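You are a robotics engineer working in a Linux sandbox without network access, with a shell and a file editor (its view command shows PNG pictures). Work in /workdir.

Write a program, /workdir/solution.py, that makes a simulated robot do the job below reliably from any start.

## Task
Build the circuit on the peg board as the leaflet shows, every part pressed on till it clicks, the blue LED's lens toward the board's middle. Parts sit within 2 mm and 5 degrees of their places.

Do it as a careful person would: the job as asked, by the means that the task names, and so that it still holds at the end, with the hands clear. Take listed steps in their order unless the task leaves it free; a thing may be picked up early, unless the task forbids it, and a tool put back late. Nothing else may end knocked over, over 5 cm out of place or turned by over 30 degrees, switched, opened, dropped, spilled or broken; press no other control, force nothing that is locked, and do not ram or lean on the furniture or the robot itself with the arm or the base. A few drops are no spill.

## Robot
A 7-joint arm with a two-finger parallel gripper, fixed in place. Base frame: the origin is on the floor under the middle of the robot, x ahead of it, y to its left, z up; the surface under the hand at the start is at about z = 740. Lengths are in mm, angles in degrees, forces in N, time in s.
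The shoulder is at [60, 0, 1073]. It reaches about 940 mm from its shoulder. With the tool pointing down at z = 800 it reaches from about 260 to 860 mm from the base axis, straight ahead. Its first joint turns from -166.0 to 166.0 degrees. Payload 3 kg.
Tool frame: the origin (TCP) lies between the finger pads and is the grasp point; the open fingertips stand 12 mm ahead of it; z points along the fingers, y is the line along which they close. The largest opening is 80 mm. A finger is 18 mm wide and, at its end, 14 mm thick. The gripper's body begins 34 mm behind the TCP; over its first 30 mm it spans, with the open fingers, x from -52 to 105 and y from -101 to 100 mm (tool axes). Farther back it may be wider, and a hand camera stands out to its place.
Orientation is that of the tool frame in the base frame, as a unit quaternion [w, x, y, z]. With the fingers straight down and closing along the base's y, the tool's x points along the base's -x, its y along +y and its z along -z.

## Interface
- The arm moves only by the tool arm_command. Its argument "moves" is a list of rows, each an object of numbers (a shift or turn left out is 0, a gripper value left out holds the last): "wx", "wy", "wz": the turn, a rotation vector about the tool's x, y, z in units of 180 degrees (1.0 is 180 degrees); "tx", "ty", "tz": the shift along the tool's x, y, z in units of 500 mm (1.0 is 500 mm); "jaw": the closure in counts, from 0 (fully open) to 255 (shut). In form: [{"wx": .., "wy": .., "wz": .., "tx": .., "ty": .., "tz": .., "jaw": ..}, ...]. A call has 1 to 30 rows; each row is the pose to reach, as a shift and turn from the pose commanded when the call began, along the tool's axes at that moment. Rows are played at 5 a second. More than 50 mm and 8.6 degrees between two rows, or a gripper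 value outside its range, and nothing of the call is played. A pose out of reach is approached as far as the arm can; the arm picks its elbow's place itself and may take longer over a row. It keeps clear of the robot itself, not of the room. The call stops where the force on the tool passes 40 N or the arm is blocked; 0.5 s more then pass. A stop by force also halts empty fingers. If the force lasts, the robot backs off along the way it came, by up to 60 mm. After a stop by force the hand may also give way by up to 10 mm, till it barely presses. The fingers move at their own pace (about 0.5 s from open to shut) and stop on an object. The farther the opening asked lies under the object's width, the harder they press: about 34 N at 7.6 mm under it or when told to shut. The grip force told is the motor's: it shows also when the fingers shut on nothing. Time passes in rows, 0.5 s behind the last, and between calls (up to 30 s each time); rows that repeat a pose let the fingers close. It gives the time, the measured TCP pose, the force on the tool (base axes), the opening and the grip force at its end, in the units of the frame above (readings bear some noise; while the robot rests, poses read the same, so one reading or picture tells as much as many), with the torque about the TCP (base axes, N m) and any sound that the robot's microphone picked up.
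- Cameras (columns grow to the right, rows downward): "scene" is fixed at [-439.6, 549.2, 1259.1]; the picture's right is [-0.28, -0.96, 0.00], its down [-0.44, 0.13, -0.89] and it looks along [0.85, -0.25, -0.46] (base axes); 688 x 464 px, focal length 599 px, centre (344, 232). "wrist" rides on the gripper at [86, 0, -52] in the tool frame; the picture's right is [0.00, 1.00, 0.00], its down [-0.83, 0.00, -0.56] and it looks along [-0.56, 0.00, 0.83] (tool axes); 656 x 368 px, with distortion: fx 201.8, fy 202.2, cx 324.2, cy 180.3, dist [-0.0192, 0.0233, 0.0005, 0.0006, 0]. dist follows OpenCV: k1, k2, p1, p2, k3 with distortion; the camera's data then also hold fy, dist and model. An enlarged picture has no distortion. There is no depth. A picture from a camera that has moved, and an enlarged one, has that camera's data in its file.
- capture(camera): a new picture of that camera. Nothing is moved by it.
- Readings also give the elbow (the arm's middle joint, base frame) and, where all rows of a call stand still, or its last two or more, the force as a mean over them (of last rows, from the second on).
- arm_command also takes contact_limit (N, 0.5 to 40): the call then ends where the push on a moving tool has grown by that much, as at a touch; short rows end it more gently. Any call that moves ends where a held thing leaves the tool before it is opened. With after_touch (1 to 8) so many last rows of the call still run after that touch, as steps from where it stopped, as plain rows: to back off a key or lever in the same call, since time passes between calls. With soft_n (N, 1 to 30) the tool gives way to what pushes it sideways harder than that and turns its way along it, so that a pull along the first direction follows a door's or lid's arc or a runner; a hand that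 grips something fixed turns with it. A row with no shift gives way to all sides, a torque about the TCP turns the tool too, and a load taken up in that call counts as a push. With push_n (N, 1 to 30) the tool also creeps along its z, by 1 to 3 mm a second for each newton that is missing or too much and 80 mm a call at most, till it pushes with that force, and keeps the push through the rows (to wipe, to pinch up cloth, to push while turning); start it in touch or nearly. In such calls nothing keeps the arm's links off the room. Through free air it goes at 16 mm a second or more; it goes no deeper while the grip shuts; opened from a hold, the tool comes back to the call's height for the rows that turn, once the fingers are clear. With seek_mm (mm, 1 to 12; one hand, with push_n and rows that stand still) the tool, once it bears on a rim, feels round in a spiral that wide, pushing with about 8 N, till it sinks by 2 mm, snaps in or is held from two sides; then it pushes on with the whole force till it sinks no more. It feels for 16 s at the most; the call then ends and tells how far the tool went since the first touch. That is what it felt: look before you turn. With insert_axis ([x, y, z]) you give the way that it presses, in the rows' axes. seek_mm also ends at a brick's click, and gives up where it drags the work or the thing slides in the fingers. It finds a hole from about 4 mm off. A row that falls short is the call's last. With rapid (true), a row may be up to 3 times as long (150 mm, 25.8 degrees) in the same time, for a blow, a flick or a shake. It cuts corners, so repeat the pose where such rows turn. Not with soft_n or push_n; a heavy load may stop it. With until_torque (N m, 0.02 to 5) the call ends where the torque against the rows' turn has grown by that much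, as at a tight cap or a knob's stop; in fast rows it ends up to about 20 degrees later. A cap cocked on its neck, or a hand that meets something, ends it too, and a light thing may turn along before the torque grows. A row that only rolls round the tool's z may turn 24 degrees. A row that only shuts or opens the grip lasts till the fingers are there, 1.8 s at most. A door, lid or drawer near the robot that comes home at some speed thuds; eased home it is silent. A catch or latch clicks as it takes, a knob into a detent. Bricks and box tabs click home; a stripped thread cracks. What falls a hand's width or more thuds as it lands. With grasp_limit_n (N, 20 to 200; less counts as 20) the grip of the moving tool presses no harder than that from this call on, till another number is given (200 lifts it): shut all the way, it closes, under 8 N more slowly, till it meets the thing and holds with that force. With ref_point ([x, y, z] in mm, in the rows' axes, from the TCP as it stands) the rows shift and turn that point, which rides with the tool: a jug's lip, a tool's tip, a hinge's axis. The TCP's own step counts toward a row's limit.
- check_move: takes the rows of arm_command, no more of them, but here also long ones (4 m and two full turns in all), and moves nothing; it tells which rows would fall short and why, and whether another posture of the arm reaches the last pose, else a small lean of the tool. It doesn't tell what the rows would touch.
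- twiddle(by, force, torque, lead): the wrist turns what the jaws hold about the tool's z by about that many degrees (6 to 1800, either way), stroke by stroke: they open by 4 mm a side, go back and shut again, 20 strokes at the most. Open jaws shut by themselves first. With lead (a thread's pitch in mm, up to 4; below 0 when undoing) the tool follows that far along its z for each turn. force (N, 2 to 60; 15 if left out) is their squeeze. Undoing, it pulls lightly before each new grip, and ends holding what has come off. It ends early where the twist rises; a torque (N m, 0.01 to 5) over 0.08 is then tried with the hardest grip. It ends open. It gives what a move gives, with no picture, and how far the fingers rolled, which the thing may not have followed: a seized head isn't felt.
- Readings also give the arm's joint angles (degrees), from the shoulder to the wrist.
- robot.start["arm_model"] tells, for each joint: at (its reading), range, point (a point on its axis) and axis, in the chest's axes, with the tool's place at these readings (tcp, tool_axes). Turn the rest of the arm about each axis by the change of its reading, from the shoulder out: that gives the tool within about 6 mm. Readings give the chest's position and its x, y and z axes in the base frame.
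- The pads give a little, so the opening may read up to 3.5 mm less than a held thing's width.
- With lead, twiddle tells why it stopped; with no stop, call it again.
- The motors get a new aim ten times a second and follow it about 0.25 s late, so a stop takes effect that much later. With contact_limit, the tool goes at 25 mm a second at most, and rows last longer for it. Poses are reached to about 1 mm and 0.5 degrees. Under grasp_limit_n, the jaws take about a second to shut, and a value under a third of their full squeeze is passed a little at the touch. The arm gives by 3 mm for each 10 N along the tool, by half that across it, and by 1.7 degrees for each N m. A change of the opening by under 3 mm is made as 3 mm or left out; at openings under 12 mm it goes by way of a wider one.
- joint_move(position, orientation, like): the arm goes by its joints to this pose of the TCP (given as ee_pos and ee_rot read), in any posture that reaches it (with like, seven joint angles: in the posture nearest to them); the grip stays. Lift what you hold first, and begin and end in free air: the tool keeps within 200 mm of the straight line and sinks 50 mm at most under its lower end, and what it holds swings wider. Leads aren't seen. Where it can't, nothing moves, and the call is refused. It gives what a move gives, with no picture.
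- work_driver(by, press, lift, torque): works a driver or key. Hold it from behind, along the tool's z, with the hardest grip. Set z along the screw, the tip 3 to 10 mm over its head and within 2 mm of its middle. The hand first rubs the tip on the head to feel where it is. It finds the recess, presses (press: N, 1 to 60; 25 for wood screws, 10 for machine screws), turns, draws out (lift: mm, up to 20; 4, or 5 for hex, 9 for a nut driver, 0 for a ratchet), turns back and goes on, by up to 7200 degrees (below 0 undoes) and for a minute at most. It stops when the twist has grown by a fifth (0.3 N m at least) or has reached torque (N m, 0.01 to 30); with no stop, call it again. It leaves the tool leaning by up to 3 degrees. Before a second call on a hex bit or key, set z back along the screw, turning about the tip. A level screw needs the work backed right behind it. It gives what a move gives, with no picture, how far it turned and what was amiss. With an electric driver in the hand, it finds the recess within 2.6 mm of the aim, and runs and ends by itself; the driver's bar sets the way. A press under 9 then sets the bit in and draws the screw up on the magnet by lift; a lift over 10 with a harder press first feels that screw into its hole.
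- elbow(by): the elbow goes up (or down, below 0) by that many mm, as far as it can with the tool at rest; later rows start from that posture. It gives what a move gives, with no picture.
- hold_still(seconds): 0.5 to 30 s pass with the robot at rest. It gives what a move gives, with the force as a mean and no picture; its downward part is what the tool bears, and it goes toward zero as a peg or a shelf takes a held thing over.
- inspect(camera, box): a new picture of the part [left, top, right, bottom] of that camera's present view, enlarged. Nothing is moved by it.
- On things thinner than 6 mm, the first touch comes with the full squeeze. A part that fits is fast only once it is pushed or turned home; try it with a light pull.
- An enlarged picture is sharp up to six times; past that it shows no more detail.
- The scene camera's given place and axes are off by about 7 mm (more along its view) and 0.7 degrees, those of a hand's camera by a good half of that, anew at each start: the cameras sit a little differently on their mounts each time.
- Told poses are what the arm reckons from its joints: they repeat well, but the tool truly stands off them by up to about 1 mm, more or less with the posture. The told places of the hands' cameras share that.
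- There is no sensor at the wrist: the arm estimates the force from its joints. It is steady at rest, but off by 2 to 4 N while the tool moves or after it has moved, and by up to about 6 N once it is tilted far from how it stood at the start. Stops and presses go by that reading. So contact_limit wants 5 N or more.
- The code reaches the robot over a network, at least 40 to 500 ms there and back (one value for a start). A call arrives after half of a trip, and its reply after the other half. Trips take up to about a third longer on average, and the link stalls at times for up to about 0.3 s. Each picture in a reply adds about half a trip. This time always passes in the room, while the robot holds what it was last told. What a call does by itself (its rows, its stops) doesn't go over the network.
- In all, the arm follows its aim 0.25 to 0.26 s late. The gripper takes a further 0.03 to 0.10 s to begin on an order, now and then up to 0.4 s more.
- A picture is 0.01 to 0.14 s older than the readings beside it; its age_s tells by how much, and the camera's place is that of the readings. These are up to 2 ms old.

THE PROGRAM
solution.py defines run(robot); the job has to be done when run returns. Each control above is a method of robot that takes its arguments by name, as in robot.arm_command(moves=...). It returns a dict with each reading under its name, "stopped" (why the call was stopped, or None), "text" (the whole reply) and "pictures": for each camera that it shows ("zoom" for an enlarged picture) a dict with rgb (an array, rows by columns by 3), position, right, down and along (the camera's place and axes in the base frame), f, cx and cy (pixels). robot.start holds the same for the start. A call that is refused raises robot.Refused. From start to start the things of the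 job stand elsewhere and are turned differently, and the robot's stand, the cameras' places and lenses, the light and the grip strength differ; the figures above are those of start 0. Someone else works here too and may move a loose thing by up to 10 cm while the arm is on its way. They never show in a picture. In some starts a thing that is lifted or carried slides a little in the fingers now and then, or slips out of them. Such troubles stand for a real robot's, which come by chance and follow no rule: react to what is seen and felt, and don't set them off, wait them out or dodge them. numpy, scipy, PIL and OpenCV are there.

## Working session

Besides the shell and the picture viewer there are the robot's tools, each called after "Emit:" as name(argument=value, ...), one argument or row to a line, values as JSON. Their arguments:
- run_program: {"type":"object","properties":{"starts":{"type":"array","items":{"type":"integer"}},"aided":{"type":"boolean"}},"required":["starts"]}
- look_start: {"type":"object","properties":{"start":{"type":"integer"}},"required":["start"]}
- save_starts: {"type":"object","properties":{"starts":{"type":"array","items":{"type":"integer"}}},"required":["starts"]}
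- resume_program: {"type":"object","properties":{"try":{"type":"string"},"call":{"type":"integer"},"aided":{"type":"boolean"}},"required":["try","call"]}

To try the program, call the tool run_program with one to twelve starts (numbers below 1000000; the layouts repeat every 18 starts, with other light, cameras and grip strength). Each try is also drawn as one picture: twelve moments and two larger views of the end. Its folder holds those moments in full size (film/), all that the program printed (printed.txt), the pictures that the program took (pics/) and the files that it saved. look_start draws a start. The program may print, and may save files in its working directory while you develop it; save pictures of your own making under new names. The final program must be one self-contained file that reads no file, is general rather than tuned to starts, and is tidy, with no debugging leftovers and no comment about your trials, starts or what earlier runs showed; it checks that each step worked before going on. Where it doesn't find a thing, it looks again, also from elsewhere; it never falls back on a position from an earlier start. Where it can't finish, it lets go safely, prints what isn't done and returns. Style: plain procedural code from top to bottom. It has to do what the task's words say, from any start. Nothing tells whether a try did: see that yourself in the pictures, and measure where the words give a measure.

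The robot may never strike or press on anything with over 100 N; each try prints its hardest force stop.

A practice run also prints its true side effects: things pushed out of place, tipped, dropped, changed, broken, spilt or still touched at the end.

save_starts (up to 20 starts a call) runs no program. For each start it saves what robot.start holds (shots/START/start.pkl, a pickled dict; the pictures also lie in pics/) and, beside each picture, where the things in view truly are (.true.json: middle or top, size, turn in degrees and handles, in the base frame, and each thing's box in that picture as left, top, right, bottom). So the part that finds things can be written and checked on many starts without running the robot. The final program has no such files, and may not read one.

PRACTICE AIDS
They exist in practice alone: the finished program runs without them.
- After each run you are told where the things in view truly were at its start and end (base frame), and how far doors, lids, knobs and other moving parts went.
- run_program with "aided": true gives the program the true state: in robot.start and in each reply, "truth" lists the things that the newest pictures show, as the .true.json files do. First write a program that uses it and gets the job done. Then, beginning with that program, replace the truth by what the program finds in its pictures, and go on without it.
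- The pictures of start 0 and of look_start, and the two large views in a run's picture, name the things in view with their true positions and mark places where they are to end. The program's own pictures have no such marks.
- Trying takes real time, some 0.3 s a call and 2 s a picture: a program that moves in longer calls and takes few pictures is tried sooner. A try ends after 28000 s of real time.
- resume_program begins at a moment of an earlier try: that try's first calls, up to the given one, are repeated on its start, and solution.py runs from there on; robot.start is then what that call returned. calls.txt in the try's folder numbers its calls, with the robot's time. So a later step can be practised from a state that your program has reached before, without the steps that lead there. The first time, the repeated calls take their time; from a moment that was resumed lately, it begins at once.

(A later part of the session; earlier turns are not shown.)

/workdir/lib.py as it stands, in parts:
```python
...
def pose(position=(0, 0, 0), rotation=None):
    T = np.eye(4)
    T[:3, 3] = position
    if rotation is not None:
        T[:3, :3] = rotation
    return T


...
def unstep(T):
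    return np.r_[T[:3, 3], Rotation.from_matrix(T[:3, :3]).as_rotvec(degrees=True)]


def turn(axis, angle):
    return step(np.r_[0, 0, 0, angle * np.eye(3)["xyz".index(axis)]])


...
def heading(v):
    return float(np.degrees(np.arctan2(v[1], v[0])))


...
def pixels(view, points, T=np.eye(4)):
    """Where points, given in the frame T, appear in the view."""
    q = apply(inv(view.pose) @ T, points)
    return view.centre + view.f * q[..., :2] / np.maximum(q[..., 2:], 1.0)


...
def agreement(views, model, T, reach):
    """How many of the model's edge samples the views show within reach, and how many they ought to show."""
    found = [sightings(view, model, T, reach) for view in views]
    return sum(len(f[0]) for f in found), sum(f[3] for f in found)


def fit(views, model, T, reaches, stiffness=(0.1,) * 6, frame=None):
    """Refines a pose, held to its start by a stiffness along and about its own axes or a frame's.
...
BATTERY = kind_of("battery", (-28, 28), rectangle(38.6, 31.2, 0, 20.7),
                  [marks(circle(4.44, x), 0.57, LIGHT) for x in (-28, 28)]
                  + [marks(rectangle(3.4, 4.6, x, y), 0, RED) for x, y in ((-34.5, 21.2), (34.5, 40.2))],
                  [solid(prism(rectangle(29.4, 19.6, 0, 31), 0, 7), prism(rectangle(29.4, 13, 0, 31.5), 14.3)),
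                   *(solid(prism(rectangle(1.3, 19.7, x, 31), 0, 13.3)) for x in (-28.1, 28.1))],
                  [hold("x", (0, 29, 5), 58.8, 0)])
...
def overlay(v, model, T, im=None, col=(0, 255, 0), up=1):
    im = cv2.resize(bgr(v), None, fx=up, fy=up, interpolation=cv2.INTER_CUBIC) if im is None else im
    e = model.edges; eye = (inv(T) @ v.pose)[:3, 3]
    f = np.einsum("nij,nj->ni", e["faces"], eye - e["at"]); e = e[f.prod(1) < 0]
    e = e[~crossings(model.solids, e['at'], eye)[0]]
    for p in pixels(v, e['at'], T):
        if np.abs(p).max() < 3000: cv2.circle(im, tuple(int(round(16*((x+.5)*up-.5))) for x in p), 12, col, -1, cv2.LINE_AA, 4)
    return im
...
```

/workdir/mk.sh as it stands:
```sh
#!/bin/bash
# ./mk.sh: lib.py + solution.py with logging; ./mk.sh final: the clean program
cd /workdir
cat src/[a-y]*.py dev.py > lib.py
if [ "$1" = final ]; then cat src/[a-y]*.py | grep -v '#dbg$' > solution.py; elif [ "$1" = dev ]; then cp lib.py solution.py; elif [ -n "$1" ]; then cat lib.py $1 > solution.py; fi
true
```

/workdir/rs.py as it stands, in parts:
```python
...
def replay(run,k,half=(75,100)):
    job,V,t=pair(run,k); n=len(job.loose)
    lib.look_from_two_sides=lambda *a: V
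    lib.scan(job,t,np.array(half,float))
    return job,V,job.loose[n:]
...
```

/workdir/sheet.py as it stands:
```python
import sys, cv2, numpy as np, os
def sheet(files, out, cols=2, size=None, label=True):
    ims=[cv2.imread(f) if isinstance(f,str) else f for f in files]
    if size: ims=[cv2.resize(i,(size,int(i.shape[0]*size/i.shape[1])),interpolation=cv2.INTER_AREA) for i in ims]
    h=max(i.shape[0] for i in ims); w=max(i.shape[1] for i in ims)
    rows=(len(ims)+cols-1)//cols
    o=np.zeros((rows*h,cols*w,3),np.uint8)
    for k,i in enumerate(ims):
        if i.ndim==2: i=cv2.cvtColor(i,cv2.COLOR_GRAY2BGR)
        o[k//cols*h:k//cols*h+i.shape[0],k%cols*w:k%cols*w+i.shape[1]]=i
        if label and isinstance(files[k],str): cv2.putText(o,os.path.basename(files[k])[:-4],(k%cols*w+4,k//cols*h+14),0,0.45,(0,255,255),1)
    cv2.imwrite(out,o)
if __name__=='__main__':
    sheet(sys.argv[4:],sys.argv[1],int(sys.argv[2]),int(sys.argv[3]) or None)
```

```bash
cd /workdir && ./mk.sh && cut -c1-220 runs/035_start47/log.txt | sed -n '90,200p'; cat runs/035_start47/scans.txt | cut -c1-300 | tail -20
```

```text
567 == transfer battery [140. 795. 753.] tilt 6 [1. 0. 0.] [ 0. 29.  5.] 67.8 cost 3.4 lean 20
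572 hover 0.63 [ 0.97 -0.2  -1.07] [1]
577 descent failed stopped in row 3: the force on [-1.05  0.95 -2.74 -0.57 -0.24  0.02] [-1.05  0.95 -2.74 -0.57 -0.24  0.02] [ 88.  78.  -4.  38. -18.  62.  86.]
582 board 0.96 [-0.07  0.25 -0.1   0.01  0.02  0.  ]
584 board 0.97 [-0.07  0.07 -0.04  0.02  0.02  0.  ]
584 search 87 ref 84
584 searched board [] strays 0
593 by joints [ 61.  10.  26. 105.  -4.  76.   3.] [ 78.  10.   7. 105.  -1.  76.   1.] None [-0.02  0.15 -0.13 -0.03  0.07  0.06]
602 by joints [ 54.   5. -27. 111.   2.  74.  -2.] [ 29.   5.  -1. 111.   0.  74.   0.] None [-0.29 -0.17  0.01  0.    0.04  0.09]
607 board 0.95 [-0.11 -0.41  0.07  0.04  0.02 -0.  ]
622 stock 13 of 13 clutter 0 grounds 3 lacking {}
624 == transfer battery [140. 795. 753.] tilt 6 [1. 0. 0.] [ 0. 29.  5.] 67.8 cost 3.4 lean 20
633 hover 0.58 [ 1.5  -1.95  1.12] [2]
636 descent failed None [ 0.53 -0.93 -3.62  0.18 -0.02  0.23] [ 0.53 -0.93 -3.62  0.18 -0.02  0.23] [ 80.  79.  17.  38. -41.  65. -90.]
644 board 0.96 [-0.02  0.38 -0.16  0.01  0.02 -0.  ]
647 board 0.96 [ 0.33 -0.5  -0.1   0.    0.03 -0.01]
647 search 104 ref 84
647 searched board [] strays 0
657 by joints [ 60.   2.  25. 115.  -1.  73.   0.] [ 60.   2.  25. 115.  -1.  74.   0.] None [-0.42 -0.33  0.32  0.11  0.23 -0.18]
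669 board 0.93 [-0.28  0.13  0.02  0.01  0.04  0.02]
683 stock 13 of 13 clutter 0 grounds 3 lacking {}
686 == transfer battery [141. 795. 753.] tilt 6 [1. 0. 0.] [ 0. 29.  5.] 67.8 cost 4.7 lean 34
695 hover 0.37 [-0.68 -1.4  -6.17] [3]
695 hover 0.9 [ 0.74 -0.77 -6.25]
697 descent failed stopped in row 4: the force on [-0.87  1.38 -3.93 -0.3   0.08  0.14] [-0.87  1.38 -3.93 -0.3   0.08  0.14] [ 94.  85. -15.  29. -20.  68.  96.]
702 board 0.96 [-0.11  0.3  -0.06  0.02  0.01  0.  ]
705 board 0.97 [ 0.3  -0.29  0.16  0.02  0.02 -0.  ]
705 search 121 ref 84
705 searched board [] strays 0
712 by joints [ 70.   6.  24. 110.  -2.  75.   2.] [ 88.   6.   6. 110.  -0.  75.   0.] None [-0.28 -0.02  0.13 -0.06  0.14 -0.16]
720 by joints [ 59.  13. -33. 102.   7.  77.  -5.] [ 31.  11.  -2. 102.   0.  76.  -0.] None [-0.    0.15  0.39  0.19 -0.12 -0.07]
724 board 0.94 [ 0.01 -0.11 -0.09  0.01  0.01  0.01]
737 stock 13 of 13 clutter 0 grounds 3 lacking {}
740 == transfer battery [141. 795. 753.] tilt 6 [1. 0. 0.] [ 0. 29.  5.] 67.8 cost 4.9 lean 38
748 hover 0.81 [ 1.12 -0.79  0.51]
751 descent failed None [ 1.41 -1.67 -3.82  0.45  0.    0.1 ] [ 1.41 -1.67 -3.82  0.45  0.    0.1 ] [ 86.  77.   7.  44. -51.  63. -77.]
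758 board 0.96 [-0.07  0.16 -0.13 -0.    0.01 -0.02]
761 board 0.97 [ 0.01  0.18 -0.1   0.01  0.01 -0.  ]
761 search 138 ref 84
761 searched board [] strays 0
776 board 0.95 [ 0.21 -0.1   0.    0.04  0.01 -0.  ]
789 stock 13 of 13 clutter 0 grounds 3 lacking {}
795 == transfer battery [142. 796. 753.] tilt 6 [1. 0. 0.] [ 0. 29.  5.] 67.8 cost 7.4 lean 20
802 hover 0.62 [0.62 0.6  1.16] [4]
806 descent failed None [-0.72  1.19 -2.45  0.17  0.04  0.08] [-1.35  1.87 -4.48 -0.12  0.21 -0.07] [ 91.  80. -13.  35.  -8.  62.  81.]
810 board 0.95 [-0.35 -0.05 -0.14 -0.    0.03  0.01]
812 board 0.97 [ 0.1  -0.05 -0.06  0.02  0.03 -0.01]
812 search 155 ref 84
812 searched board [] strays 0
827 board 0.95 [-0.23 -0.12  0.14  0.03  0.03  0.01]
840 stock 13 of 13 clutter 0 grounds 3 lacking {}
844 == transfer battery [142. 795. 753.] tilt 6 [1. 0. 0.] [ 0. 29.  5.] 67.8 cost 7.4 lean 20
850 hover 0.56 [ 0.95 -1.74  0.75] [5]
854 descent failed stopped in row 4: the force on [ 1.02 -0.83 -3.46 -0.04 -0.03  0.3 ] [ 1.02 -0.83 -3.46 -0.04 -0.03  0.3 ] [ 82.  79.  10.  37. -33.  64. -92.]
859 board 0.95 [ 0.48  0.19 -0.06  0.02  0.01 -0.01]
861 board 0.97 [-0.38  0.06 -0.03  0.01  0.02  0.01]
861 search 172 ref 84
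862 searched board [] strays 0
876 board 0.94 [ 0.23 -0.26  0.12  0.05 -0.01 -0.02]
889 stock 13 of 13 clutter 0 grounds 3 lacking {}
894 == transfer battery [142. 796. 753.] tilt 6 [1. 0. 0.] [ 0. 29.  5.] 67.8 cost 8.7 lean 34
902 hover 0.39 [-1.22 -4.68 -5.44] [6]
902 hover 0.94 [ 0.96 -0.81 -4.9 ]
904 descent failed None [-1.06  1.59 -3.97 -0.5   0.05  0.1 ] [-1.06  1.59 -3.97 -0.5   0.05  0.1 ] [ 98.  82. -26.  38. -10.  62.  93.]
910 board 0.96 [-0.15  0.41 -0.03  0.01  0.02  0.01]
912 board 0.97 [ 0.08 -0.25  0.09  0.03  0.02 -0.  ]
912 search 189 ref 84
912 searched board [] strays 0
925 by joints [ 61.   8. -29. 108.   3.  75.  -3.] [ 35.   7.  -1. 109.   0.  75.  -0.] None [ 0.14 -0.03  0.01  0.14 -0.13 -0.12]
928 board 0.93 [-0.05 -0.23 -0.02  0.03  0.03 -0.01]
940 stock 13 of 13 clutter 0 grounds 3 lacking {}
945 == transfer battery [142. 797. 753.] tilt 6 [1. 0. 0.] [ 0. 29.  5.] 67.8 cost 8.9 lean 38
953 hover 0.81 [ 1.29 -0.74  0.41]
958 descent failed stopped in row 3: the force on [ 1.27 -0.34 -4.52  0.12  0.07  0.42] [ 1.27 -0.34 -4.52  0.12  0.07  0.42] [ 86.  77.   7.  43. -51.  63. -78.]
965 board 0.96 [ 0.13  0.55 -0.18  0.01  0.01  0.01]
967 board 0.97 [ 0.18 -0.36  0.03  0.02  0.02  0.01]
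967 search 206 ref 84
967 searched board [] strays 0
974 by joints [ 64.  -0.  20. 118.   0.  73.  -0.] [ 64.  -0.  20. 118.   0.  73.  -0.] None [ 0.32  0.44 -0.15  0.15  0.15 -0.26]
984 board 0.96 [-0.63 -0.05  0.22  0.05 -0.01 -0.02]
1001 stock 13 of 13 clutter 0 grounds 3 lacking {}
1001   check 1.0 [ 0.27 -0.37 -0.43  0.16] two-stud link P2-Q2
1001   check 1.0 [ 0.27 -0.51 -0.24  0.41] two-stud link U2-V2
1001   check 1.0 [-0.36 -0.31 -0.54 -0.06] six-stud link P4-P9
1001   check 1.0 [-0.46 -0.36 -0.3   0.05] six-stud link V4-V9
1001   check 1.0 [ 0.33 -0.36 -0.38  0.22] three-stud link R5-T5
1001   check 1.0 [ 0.35 -0.37 -0.44 -0.32] three-stud link R7-T7
1001   check 1.0 [-0.46  0.4  -0.6   0.45] three-stud link R9-T9
(22, 2, [[1.0, 0.0, 0.0, 521.599], [0.0, 1.0, 0.0, 271.855], [0.0, 0.0, 1.0, 740.096], [0.0, 0.0, 0.0, 1.0]], [85.7823074253245, 85.7823074253245], [('LED', 0), ('capacitor', 0)])
(24, 2, [[1.0, 0.0, 0.0, 617.934], [0.0, 1.0, 0.0, 353.377], [0.0, 0.0, 1.0, 740.096], [0.0, 0.0, 0.0, 1.0]], [106.02160525744218, 106.02160525744218], [('resistor', 0), ('lamp', 106)])
(26, 2, [[1.0, 0.0, 0.0, 728.253], [0.0, 1.0, 0.0, 293.283], [0.0, 0.0, 1.0, 740.096], [0.0, 0.0, 0.0, 1.0]], [79.82367519167074, 79.82367519167074], [('motor', 110)])
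(28, 2, [[1.0, 0.0, 0.0, 637.912], [0.0, 1.0, 0.0, 215.31], [0.0, 0.0, 1.0, 740.096], [0.0, 0.0, 0.0, 1.0]], [91.74102631727172, 91.74102631727172], [('capacitor', 0), ('switch', 0)])
(30, 2, [[1.0, 0.0, 0.0, 554.859], [0.0, 1.0, 0.0, 151.402], [0.0, 0.0, 1.0, 740.096], [0.0, 0.0, 0.0, 1.0]], [92.98274205954333, 92.98274205954333], [('resistor', 0), ('fuse', 0)])
(32, 2, [[1.0, 0.0, 0.0, 457.157], [0.0, 1.0, 0.0, 183.75], [0.0, 0.0, 1.0, 740.096], [0.0, 0.0, 0.0, 1.0]], [79.29032312735028, 79.29032312735028], [('resistor', 6)])
(34, 2, [[1.0, 0.0, 0.0, 194.306], [0.0, 1.0, 0.0, 624.068], [0.0, 0.0, 1.0, 740.096], [0.0, 0.0, 0.0, 1.0]], [113.93124372898251, 113.93124372898251], [('six-stud link', 0), ('three-stud link', 0), ('two-stud link', 2)])
(36, 2, [[1.0, 0.0, 0.0, 136.561], [0.0, 1.0, 0.0, 690.472], [0.0, 0.0, 1.0, 740.096], [0.0, 0.0, 0.0, 1.0]], [131.12563482734055, 131.12563482734055], [('six-stud link', 0), ('three-stud link', 0)])
(38, 2, [[1.0, 0.0, 0.0, 213.723], [0.0, 1.0, 0.0, 774.689], [0.0, 0.0, 1.0, 740.096], [0.0, 0.0, 0.0, 1.0]], [138.1160211641095, 138.1160211641095], [('battery', 6), ('two-stud link', 0)])
(40, 2, [[1.0, 0.0, 0.0, 70.922], [0.0, 1.0, 0.0, 589.496], [0.0, 0.0, 1.0, 740.096], [0.0, 0.0, 0.0, 1.0]], [103.66904878152822, 103.66904878152822], [('three-stud link', 0), ('two-stud link', 0), ('two-stud link', 0)])
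(101, 2, [[1.0, 0.0, 0.0, 214.427], [0.0, 1.0, 0.0, 776.08], [0.0, 0.0, 1.0, 740.096], [0.0, 0.0, 0.0, 1.0]], [139.205412394865, 139.205412394865], [('battery', 6), ('two-stud link', 0)])
(118, 2, [[1.0, 0.0, 0.0, 214.538], [0.0, 1.0, 0.0, 775.525], [0.0, 0.0, 1.0, 740.096], [0.0, 0.0, 0.0, 1.0]], [140.56385464913592, 140.56385464913592], [('battery', 6), ('two-stud link', 0)])
(135, 2, [[1.0, 0.0, 0.0, 214.921], [0.0, 1.0, 0.0, 775.93], [0.0, 0.0, 1.0, 740.096], [0.0, 0.0, 0.0, 1.0]], [139.1997952940006, 139.1997952940006], [('battery', 6), ('two-stud link', 0)])
(152, 2, [[1.0, 0.0, 0.0, 214.243], [0.0, 1.0, 0.0, 774.561], [0.0, 0.0, 1.0, 740.096], [0.0, 0.0, 0.0, 1.0]], [139.97822443205467, 139.97822443205467], [('battery', 6), ('two-stud link', 0)])
(169, 2, [[1.0, 0.0, 0.0, 215.067], [0.0, 1.0, 0.0, 778.166], [0.0, 0.0, 1.0, 740.096], [0.0, 0.0, 0.0, 1.0]], [138.64848667958364, 138.64848667958364], [('battery', 6), ('two-stud link', 0)])
(186, 2, [[1.0, 0.0, 0.0, 216.089], [0.0, 1.0, 0.0, 774.183], [0.0, 0.0, 1.0, 740.096], [0.0, 0.0, 0.0, 1.0]], [138.55313471832267, 138.55313471832267], [('battery', 6), ('two-stud link', 0)])
(203, 2, [[1.0, 0.0, 0.0, 214.427], [0.0, 1.0, 0.0, 776.08], [0.0, 0.0, 1.0, 740.096], [0.0, 0.0, 0.0, 1.0]], [138.78727260781812, 138.78727260781812], [('battery', 6), ('two-stud link', 0)])
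(220, 2, [[1.0, 0.0, 0.0, 216.508], [0.0, 1.0, 0.0, 551.22], [0.0, 0.0, 1.0, 740.096], [0.0, 0.0, 0.0, 1.0]], [77.78174593052023, 77.78174593052023], [])
(222, 2, [[1.0, 0.0, 0.0, 216.537], [0.0, 1.0, 0.0, 774.781], [0.0, 0.0, 1.0, 740.096], [0.0, 0.0, 0.0, 1.0]], [138.75855141394177, 138.75855141394177], [('battery', 6), ('two-stud link', 0)])
```

View /workdir/runs/035_start47/o002.jpg

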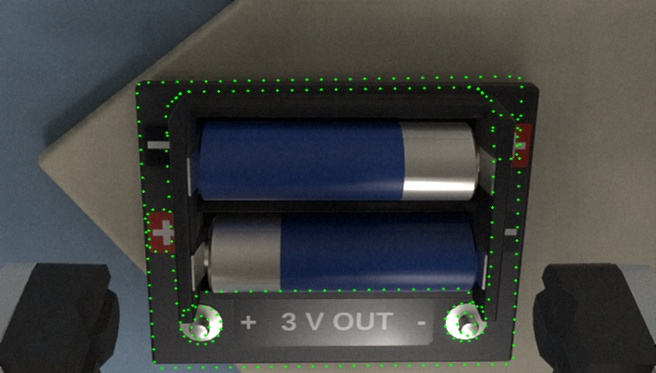

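```bash
cd /workdir && cat rs.py t30.py; python rs.py 035_start47:38; python t30.py 035_start47:38
```

```text
"""replay of scans: python rs.py RUN k1 k2 ... (first view of each pair)"""
from rv import *
import lib
from sheet import sheet
def centre(v,z):
    h,w=v.clear.shape; d=v.pose[:3,:3]@np.r_[(np.array([w,h])/2-v.centre)/v.f,1]; return v.pose[:3,3]+d*(z-v.pose[2,3])/d[2]
def pair(run,k):
    job,a=job_at(run,k); b,_=load(run,k+1); V=[a,b]
    for v in V: mark_things(job,v)
    return job,V,(centre(a,job.table+10)+centre(b,job.table+10))/2
def replay(run,k,half=(75,100)):
    job,V,t=pair(run,k); n=len(job.loose)
    lib.look_from_two_sides=lambda *a: V
    lib.scan(job,t,np.array(half,float))
    return job,V,job.loose[n:]
def show(V,parts):
    ims=[]
    for v in V:
        im=bgr(v)
        for p in parts:
            overlay(v,p.kind,p.pose,im); cv2.putText(im,p.kind.name[:6],tuple(int(x) for x in pixels(v,p.pose[:3,3])),0,.5,(0,255,255),1)
        ims.append(im)
    return ims
if __name__=='__main__':
    ims=[]
    for a in sys.argv[1:]:
        run,k=a.split(':'); job,V,new=replay(run,int(k)); print(a,[(p.kind.name,p.pose[:3,3].round().tolist(),round(tilt_of(p.pose))) for p in new]); ims+=show(V,new)
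    sheet(ims,'view/a.jpg',2,656)
from rs import *
run,k=sys.argv[1].split(':')
job,V,t=pair(run,int(k))
frame=pose((*t[:2],job.table)); half=np.full(2,85.)
sl=unexplained(V,solids_of(job.loose),frame,half,.5)
blob=blobs_of(sl[:3].max(0)>0,37)[int(sys.argv[2]) if len(sys.argv)>2 else 0]
G=guesses(sl,cv2.dilate(np.uint8(blob),square(3))>0,frame,half,.5)
R=[]
for kind,T0 in G:
    T=fit(V,kind.contour,T0,(7,4,2),(0.1,0.1,0.3,0.2,0.5,0.1))[0]
    for name,re in (('a',(2,1,.6)),('b',(4,2,1,.6))):
        T2=fit(V,kind,T,re)[0]; a,s=agreement(V,kind,T2,.6)
        R.append((2*a-s,a,s,name,kind,T2,round(tilt_of(T0)),round(tilt_of(T)),agreement(V,kind.print,T2,.6)))
R.sort(key=lambda r:-r[0])
for r in R[:8]: print(r[:4],r[4].name,r[5][:3,3].round(1),r[6:],round(tilt_of(r[5])),(apply(r[5],r[4].corners)[:,2].min()-job.table).round(1))
ims=[overlay(v,R[0][4],R[0][5]) for v in V]+[cv2.cvtColor(v.image[...,3].astype(np.uint8),cv2.COLOR_GRAY2BGR) for v in V]
sheet(ims,'view/a.jpg',2,656)
035_start47:38 [('battery', [140.0, 795.0, 753.0], 6), ('two-stud link', [279.0, 710.0, 754.0], 0)]
(-18, 55, 128, 'b') overturned module [140.  795.1 748.1] (165, 166, (0, 0)) 162 4.6
(-20, 54, 128, 'b') overturned module [140.9 794.8 750.4] (165, 171, (0, 0)) 177 7.2
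(-20, 54, 128, 'a') overturned module [140.1 795.1 748.2] (165, 166, (0, 0)) 162 4.7
(-36, 70, 176, 'a') capacitor [141.  795.  753.8] (0, 2, (18, 48)) 3 6.0
(-36, 70, 176, 'b') capacitor [140.5 794.8 754.9] (0, 2, (15, 48)) 5 7.0
(-38, 45, 128, 'a') overturned module [141.  794.4 749.5] (165, 171, (0, 0)) 175 4.5
(-57, 45, 147, 'b') two-stud link [158.6 765.5 754.8] (90, 108, (21, 71)) 119 8.7
(-61, 45, 151, 'a') two-stud link [156.6 763.  750.4] (158, 161, (18, 72)) 152 5.8
```

View /workdir/view/a.jpg

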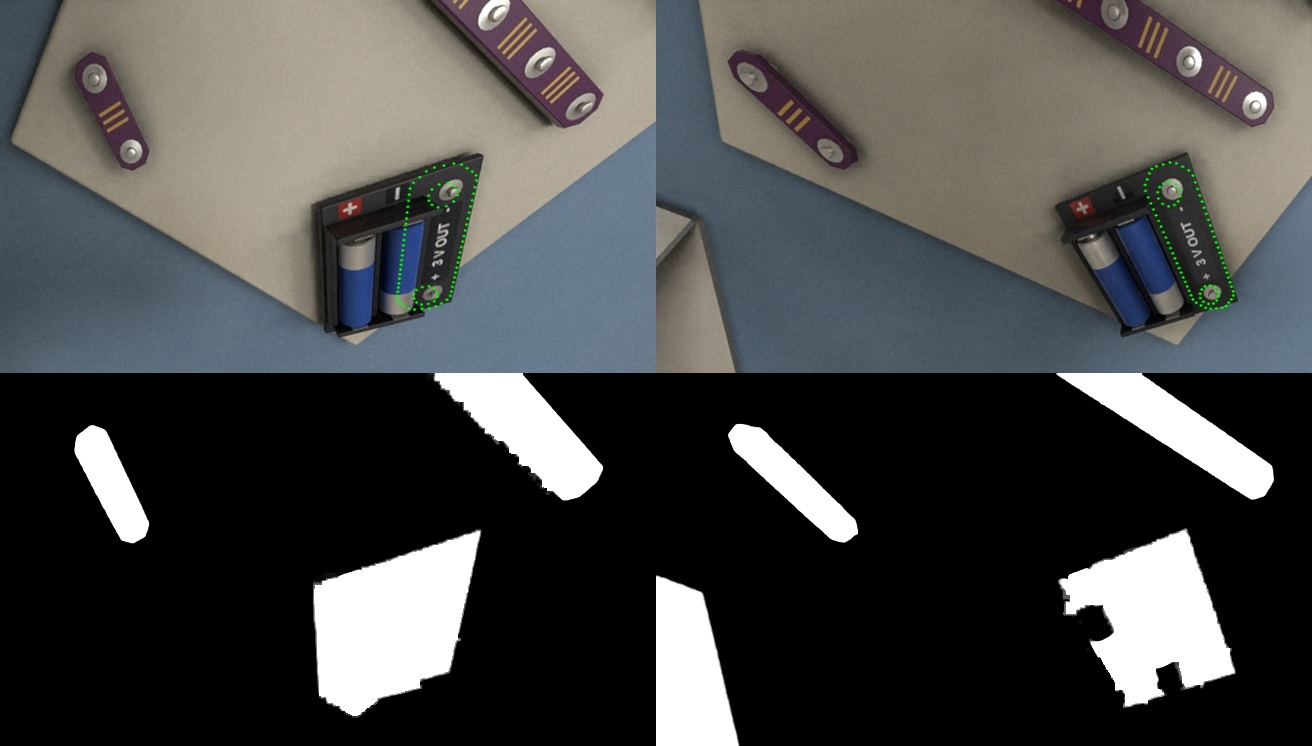

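```bash
cd /workdir && cat > t56.py <<'E'
from rs import *
run,k=sys.argv[1].split(':')
job,V,new=replay(run,int(k))
p=[p for p in new if p.kind is BATTERY][0]
def rp(T): 
    L=pose(T[:3,3])@turn('z',heading(T[:3,0])); return T[:3,3].round(1), round(heading(T[:3,0]),1), unstep(inv(L)@T)[3:]
print(rp(p.pose), agreement(V,BATTERY,p.pose,.6), agreement(V,BATTERY.print,p.pose,.6))
L=pose(p.pose[:3,3])@turn('z',heading(p.pose[:3,0]))
ims=[overlay(v,BATTERY,p.pose,up=3) for v in V]
for roll in (-3.5,):
  for re in ((2,1,.6),(4,2,1,.6)):
    T=fit(V,BATTERY,L@turn('x',roll),re)[0]; print(rp(T), agreement(V,BATTERY,T,.6), agreement(V,BATTERY.print,T,.6))
    T=fit(V,BATTERY,L@turn('x',roll),re,(.1,.1,.1,300,300,.1))[0]; print(rp(T), agreement(V,BATTERY,T,.6), agreement(V,BATTERY.print,T,.6))
ims+=[overlay(v,BATTERY,T,up=3) for v in V]
out=[]
for im,v in zip(ims,V+V):
    c=(3*pixels(v,(0,20,0),p.pose)).astype(int); out.append(cv2.getRectSubPix(im,(660,600),(float(c[0]),float(c[1]))))
sheet(out,'view/a.jpg',2,660)
E
python t56.py 035_start47:38; grep -ho "('battery', [0-9]*)" runs/03*/scans.txt | sort | uniq -c
```

```text
(array([140.3, 794.9, 753.3]), -80.0, array([-5.32, -1.82, -0.08])) (177, 300) (42, 96)
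(array([140.3, 794.9, 753.2]), -80.1, array([-5.49, -1.6 , -0.08])) (176, 299) (41, 96)
(array([140.3, 794.7, 753. ]), -80.5, array([-3.5 , -0.03, -0.  ])) (157, 296) (45, 96)
(array([140.3, 794.9, 753.2]), -80.1, array([-5.39, -1.66, -0.08])) (174, 299) (39, 96)
(array([140.2, 794.3, 753.2]), -80.6, array([-3.5 , -0.04, -0.  ])) (165, 296) (53, 96)
     12 ('battery', 0)
      8 ('battery', 1)
      1 ('battery', 11)
      1 ('battery', 2)
      1 ('battery', 3)
      9 ('battery', 6)
```

View /workdir/view/a.jpg

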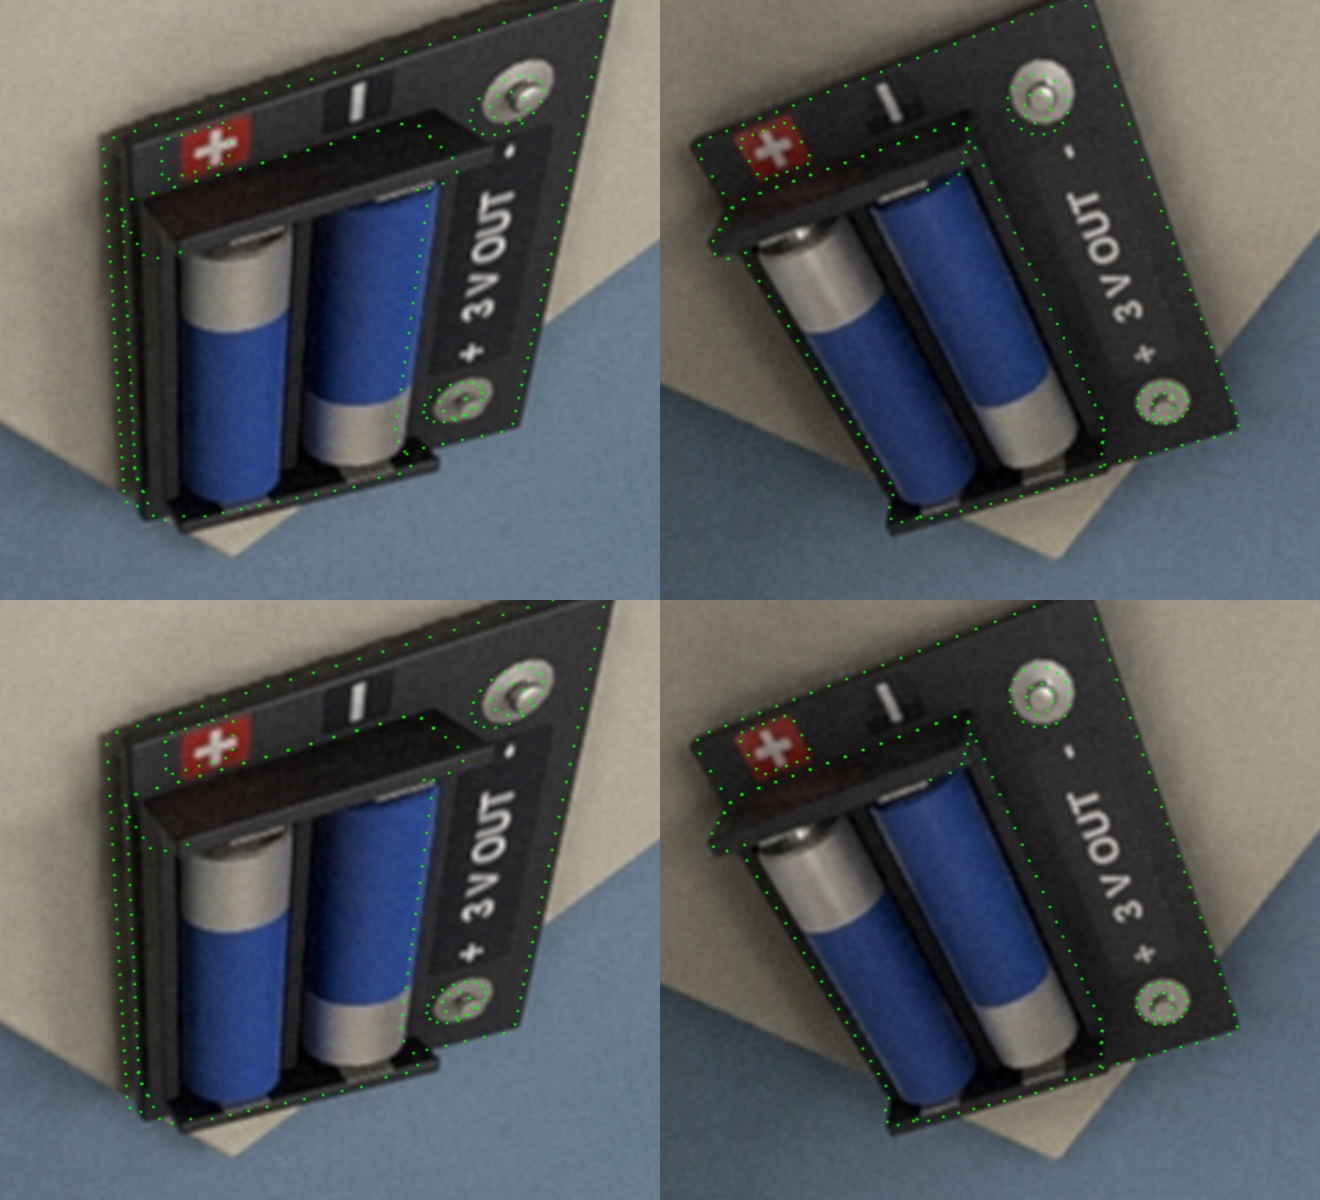

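```bash
cd /workdir && cat > t57.py <<'E'
from rs import *
run,k=sys.argv[1].split(':')
job,V,new=replay(run,int(k))
p=[p for p in new if p.kind is BATTERY][0]
def rp(T): 
    L=pose(T[:3,3])@turn('z',heading(T[:3,0])); return T[:3,3].round(1), round(heading(T[:3,0]),1), unstep(inv(L)@T)[3:]
print(rp(p.pose), agreement(V,BATTERY,p.pose,.6), agreement(V,BATTERY.print,p.pose,.6))
L=pose((*p.pose[:2,3],753.6))@turn('z',heading(p.pose[:3,0]))
for start in (p.pose,L):
  for model in (BATTERY,BATTERY.print):
    for re in ((2,1,.6),(4,2,1,.6)):
      for st in ((.1,)*6,(.1,.1,.1,300,300,.1)):
        T=fit(V,model,start,re,st)[0]; T2=fit(V,BATTERY,T,(1,.6))[0]
        print(start is L, model is BATTERY, len(re), st[3], rp(T), agreement(V,BATTERY,T,.6), agreement(V,BATTERY.print,T,.6), '->', rp(T2), agreement(V,BATTERY,T2,.6))
T=fit(V,BATTERY.print,p.pose,(4,2,1,.6))[0]
ims=[overlay(v,BATTERY,T,up=3) for v in V]+[cv2.resize(cv2.cvtColor(v.image[...,3].astype(np.uint8),cv2.COLOR_GRAY2BGR),None,fx=3,fy=3)//2+overlay(v,BATTERY,T,up=3)//2 for v in V]
out=[]
for im,v in zip(ims,V+V):
    c=(3*pixels(v,(0,20,0),p.pose)).astype(int); out.append(cv2.getRectSubPix(im,(660,600),(float(c[0]),float(c[1]))))
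sheet(out,'view/a.jpg',2,660)
E
python t57.py 035_start47:38; grep -h "battery" runs/035_start47/printed.txt; ls runs/035_start47 | grep -v pkl
```

```text
(array([140.3, 794.9, 753.3]), -80.0, array([-5.32, -1.82, -0.08])) (177, 300) (42, 96)
False True 3 0.1 (array([140.3, 795. , 753.2]), -80.2, array([-5.61, -1.52, -0.07])) (174, 299) (40, 96) -> (array([140.3, 795. , 753.2]), -80.3, array([-5.86, -1.35, -0.07])) (172, 299)
False True 3 300 (array([140.3, 794.9, 753.2]), -80.1, array([-5.32, -1.83, -0.09])) (171, 300) (39, 96) -> (array([140.3, 795. , 753.2]), -80.2, array([-5.73, -1.5 , -0.07])) (174, 299)
False True 4 0.1 (array([140.3, 794.9, 753.2]), -80.1, array([-5.49, -1.59, -0.08])) (173, 299) (42, 96) -> (array([140.3, 795. , 753.2]), -80.2, array([-5.78, -1.45, -0.07])) (172, 299)
False True 4 300 (array([140.3, 794.9, 753.2]), -80.1, array([-5.32, -1.83, -0.09])) (174, 300) (40, 96) -> (array([140.3, 795. , 753.2]), -80.2, array([-5.74, -1.5 , -0.07])) (174, 299)
False False 3 0.1 (array([139.7, 793.3, 754. ]), -80.9, array([ 0.37,  0.09, -0.  ])) (119, 295) (86, 96) -> (array([139.6, 793.5, 753.6]), -80.9, array([ 1.49,  0.14, -0.  ])) (137, 295)
False False 3 300 (array([140.2, 793.3, 754.7]), -79.7, array([-5.33, -1.8 , -0.08])) (123, 300) (60, 96) -> (array([140.1, 793.4, 754.3]), -79.6, array([-5.42, -1.03, -0.05])) (128, 299)
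False False 4 0.1 (array([139.7, 793.3, 754. ]), -80.8, array([ 0.63,  0.07, -0.  ])) (126, 295) (90, 96) -> (array([139.7, 793.5, 753.6]), -80.9, array([ 1.62,  0.09, -0.  ])) (136, 296)
False False 4 300 (array([139.9, 793.3, 754.6]), -80.0, array([-5.32, -1.82, -0.08])) (123, 299) (61, 96) -> (array([139.9, 793.5, 754.1]), -79.9, array([-4.95, -0.8 , -0.03])) (129, 298)
True True 3 0.1 (array([140.2, 794.7, 753.5]), -79.9, array([-2.67, -2.  , -0.05])) (136, 298) (37, 96) -> (array([140.2, 794.8, 753.4]), -79.8, array([-4.46, -2.07, -0.08])) (174, 299)
True True 3 300 (array([140.1, 794.7, 754. ]), -80.9, array([-0., -0., -0.])) (115, 295) (29, 96) -> (array([140.2, 794.7, 754.2]), -81.2, array([ 0.42, -0.1 ,  0.  ])) (121, 296)
True True 4 0.1 (array([140.3, 794.8, 753.2]), -80.0, array([-5.25, -1.85, -0.09])) (177, 300) (41, 96) -> (array([140.3, 794.9, 753.2]), -80.1, array([-5.53, -1.61, -0.08])) (176, 299)
True True 4 300 (array([139.7, 793.7, 753.5]), -80.6, array([ 0., -0.,  0.])) (136, 295) (85, 96) -> (array([139.7, 793.6, 753.5]), -80.9, array([ 1.29, -0.2 ,  0.  ])) (142, 296)
True False 3 0.1 (array([139.7, 793.3, 754. ]), -80.8, array([ 0.77,  0.08, -0.  ])) (126, 295) (91, 96) -> (array([139.7, 793.5, 753.6]), -80.9, array([ 1.65,  0.08, -0.  ])) (136, 296)
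True False 3 300 (array([139.7, 793.3, 754. ]), -80.8, array([ 0., -0.,  0.])) (112, 295) (86, 96) -> (array([139.6, 793.5, 753.6]), -81.0, array([ 1.38,  0.13, -0.  ])) (137, 295)
True False 4 0.1 (array([139.7, 793.3, 754. ]), -80.8, array([ 0.65,  0.07, -0.  ])) (126, 295) (90, 96) -> (array([139.7, 793.5, 753.6]), -80.9, array([ 1.63,  0.09, -0.  ])) (135, 296)
True False 4 300 (array([139.7, 793.3, 754. ]), -80.8, array([ 0., -0.,  0.])) (111, 295) (86, 96) -> (array([139.7, 793.5, 753.5]), -81.0, array([ 1.36,  0.13, -0.  ])) (138, 295)
Not done: battery T2-R2, two-stud link Q2-R2, two-stud link T2-U2, switch P2-P4, fuse V2-V4, resistor P5-R5, resistor P7-R7, resistor T9-V9, LED V5-T5, lamp T7-V7, motor P9-R9, capacitor R5-R7, capacitor T7-T9
calls.txt
film
film.png
log.txt
o001.jpg
o002.jpg
o003.jpg
o004.jpg
o005.jpg
o006.jpg
pics
printed.txt
scans.txt
solution.py
```

View /workdir/view/a.jpg

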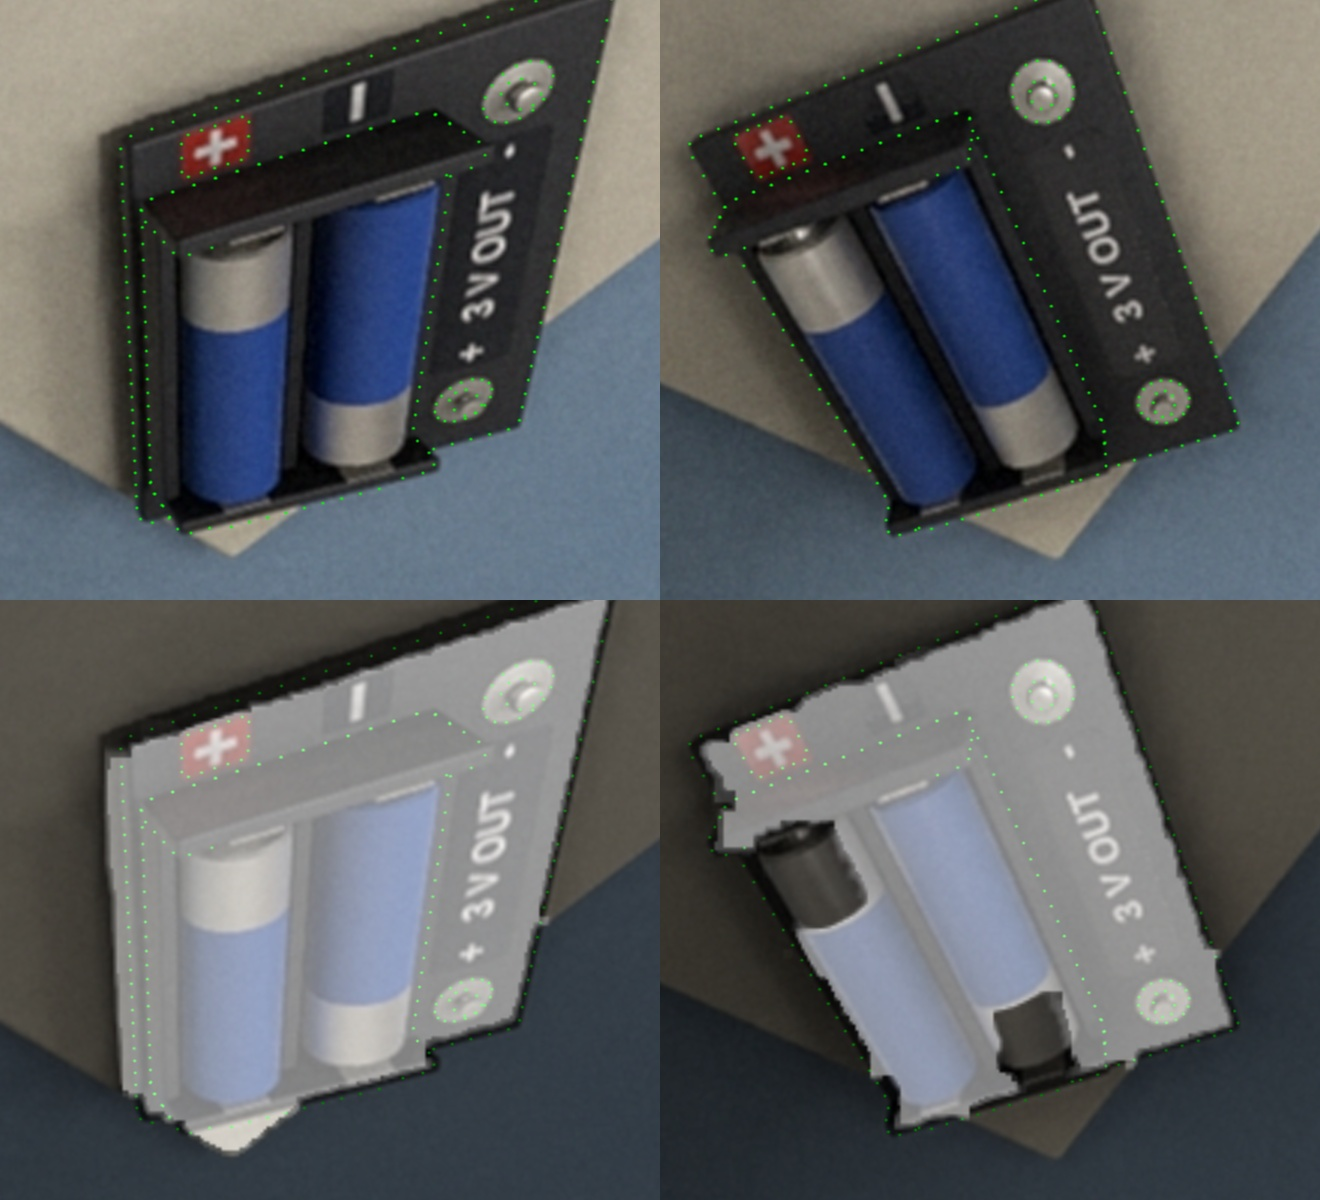

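```bash
cd /workdir && cat reg.py | head -40; cat t55.py; grep -n "stock\|search\|==\|hunt\|not placed" runs/035_start48/log.txt | cut -c1-170 | head -70
```

```text
"""regression of recorded scans: python reg.py RUN..."""
from rv import *
import ast
KINDS['overturned module']=OVERTURNED
for run in sys.argv[1:]:
    same=0
    for l in open(f'runs/{run}/scans.txt'):
        k,n,frame,half,found=ast.literal_eval(l)
        if n<2 or half==[180.0,140.0]: continue
        job,a=job_at(run,k); V=[a,load(run,k+1)[0]]
        for v in V: mark_things(job,v)
        m=len(job.loose); identify(job,V,np.array(frame),np.array(half))
        new=[(p.kind.name,round(tilt_of(p.pose))) for p in job.loose[m:]]
        A,B=sorted(found),sorted(new)
        if len(A)==len(B) and all(x[0]==y[0] and abs(x[1]-y[1])<4 for x,y in zip(A,B)): same+=1
        else: print(run,k,'was',[x for x in A if x not in B],'now',[x for x in B if x not in A],flush=True)
    print(run,'same',same,flush=True)
from rv import *
import ast
for run in sys.argv[1:]:
    for l in open(f'runs/{run}/scans.txt'):
        k,n,frame,half,found=ast.literal_eval(l)
        if n<2: continue
        job,a=job_at(run,k); V=[a,load(run,k+1)[0]]
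        for v in V: mark_things(job,v)
        m=len(job.loose); identify(job,V,np.array(frame),np.array(half))
        print(run,k,[(n[:5],t) for n,t in found],'->',[(p.kind.name[:5],round(tilt_of(p.pose),1),round(p.pose[2,3]-job.table,1)) for p in job.loose[m:]],flush=True)
10:229 stock 20 of 20 clutter 0 grounds 3 lacking {}
13:236 == direct battery T2-R2 [196. 781. 753.] 0.0 67.8
20:263 not placed 59.1 None [422. 527. 822.]
23:288 == direct battery T2-R2 [728. 181. 748.] 0.0 67.8
34:344 == direct two-stud link P2-Q2 [ 81. 545. 754.] 0.0 22.0
45:384 == direct two-stud link U2-V2 [ -9. 636. 754.] 0.0 22.0
56:431 == direct six-stud link P4-P9 [164. 704. 754.] 0.0 22.0
68:479 == direct three-stud link R5-T5 [ 37. 647. 754.] 0.0 22.0
71:483 not placed None None [ 37. 647. 789.]
74:489 search 77 ref 74
75:489 searched board [] strays 0
79:533 stock 16 of 16 clutter 0 grounds 3 lacking {}
80:533 == direct three-stud link R5-T5 [ 94. 570. 754.] 0.0 22.0
93:571 == direct three-stud link R7-T7 [ 67. 678. 754.] 0.0 17.5
105:622 == transfer three-stud link [149. 527. 753.] tilt 33 [1. 0. 0.] [ 0.   0.  -2.1] 79.2 cost 6.8 lean 4
112:663 == direct three-stud link R9-T9 [173. 706. 754.] 0.0 22.0
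123:710 == transfer six-stud link [269. 646. 752.] tilt 20 [0. 1. 0.] [ 0.   0.  -2.1] 22.0 cost 2.6 lean 10
128:740 == direct six-stud link V4-V9 [172. 704. 754.] 0.0 22.0
140:783 == direct two-stud link Q2-R2 [ 70. 719. 753.] 0.0 22.0
143:786 not placed None None [ 69. 719. 788.]
146:792 search 126 ref 123
147:792 searched board [] strays 0
149:820 stock 11 of 12 clutter 0 grounds 3 lacking {'two-stud link': 1}
150:820 == direct two-stud link Q2-R2 [125. 621. 754.] 0.0 22.0
161:854 == direct switch P2-P4 [579. 203. 754.] 0.0 31.2
172:897 == direct fuse V2-V4 [572.  94. 753.] 6.0 31.2
184:940 == direct resistor P5-R5 [455. 193. 754.] 0.0 31.2
195:982 == direct resistor P7-R7 [549. 321. 754.] 0.0 31.2
206:1027 == direct resistor T9-V9 [399. 261. 748.] 0.0 26.7
217:1072 == direct LED V5-T5 [518. 278. 754.] 0.0 31.2
228:1115 == transfer lamp [577. 389. 758.] tilt 101 [1. 0. 0.] [ 0.  0. 12.] 20.8 cost 11.4 lean 27
236:1152 search 187 ref 182
237:1152 searched board [] strays 0
240:1174 stock 4 of 5 clutter 0 grounds 3 lacking {'two-stud link': 1}
241:1174 == direct lamp T7-V7 [564. 338. 754.] 0.0 31.2
256:1256 not placed 21.7 None [270. 438. 819.]
261:1281 search 213 ref 182
262:1281 searched board [] strays 0
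264:1313 stock 4 of 5 clutter 0 grounds 3 lacking {'two-stud link': 1}
265:1313 == direct lamp T7-V7 [212. 529. 748.] 0.0 31.2
281:1430 not placed 21.3 None [265. 441. 822.]
287:1459 search 239 ref 182
288:1459 searched board [] strays 0
291:1483 stock 4 of 5 clutter 0 grounds 3 lacking {'two-stud link': 1}
292:1483 == direct lamp T7-V7 [211. 528. 748.] 0.0 31.2
304:1536 not placed 21.3 None [266. 440. 822.]
309:1560 search 262 ref 182
310:1560 searched board [] strays 0
313:1583 stock 4 of 5 clutter 0 grounds 3 lacking {'two-stud link': 1}
314:1583 == direct lamp T7-V7 [211. 528. 748.] 0.0 31.2
330:1688 not placed 21.3 None [265. 441. 822.]
336:1719 search 288 ref 182
337:1719 searched board [] strays 0
340:1744 stock 4 of 5 clutter 0 grounds 3 lacking {'two-stud link': 1}
341:1744 == direct lamp T7-V7 [211. 529. 748.] 0.0 31.2
356:1836 not placed 21.5 None [266. 440. 822.]
362:1863 search 314 ref 182
363:1863 searched board [] strays 0
366:1885 stock 4 of 5 clutter 0 grounds 3 lacking {'two-stud link': 1}
367:1885 == direct lamp T7-V7 [211. 529. 748.] 0.0 31.2
384:1986 not placed 21.5 None [264. 441. 823.]
389:2009 search 340 ref 182
390:2009 searched board [] strays 0
392:2030 stock 4 of 5 clutter 0 grounds 3 lacking {'two-stud link': 1}
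393:2030 == direct lamp T7-V7 [211. 528. 748.] 0.0 31.2
410:2118 not placed 21.3 None [266. 440. 823.]
417:2148 search 366 ref 182
418:2149 searched board [] strays 0
422:2173 stock 4 of 5 clutter 0 grounds 3 lacking {'two-stud link': 1}
423:2173 == direct lamp T7-V7 [211. 529. 748.] 0.0 31.2
```

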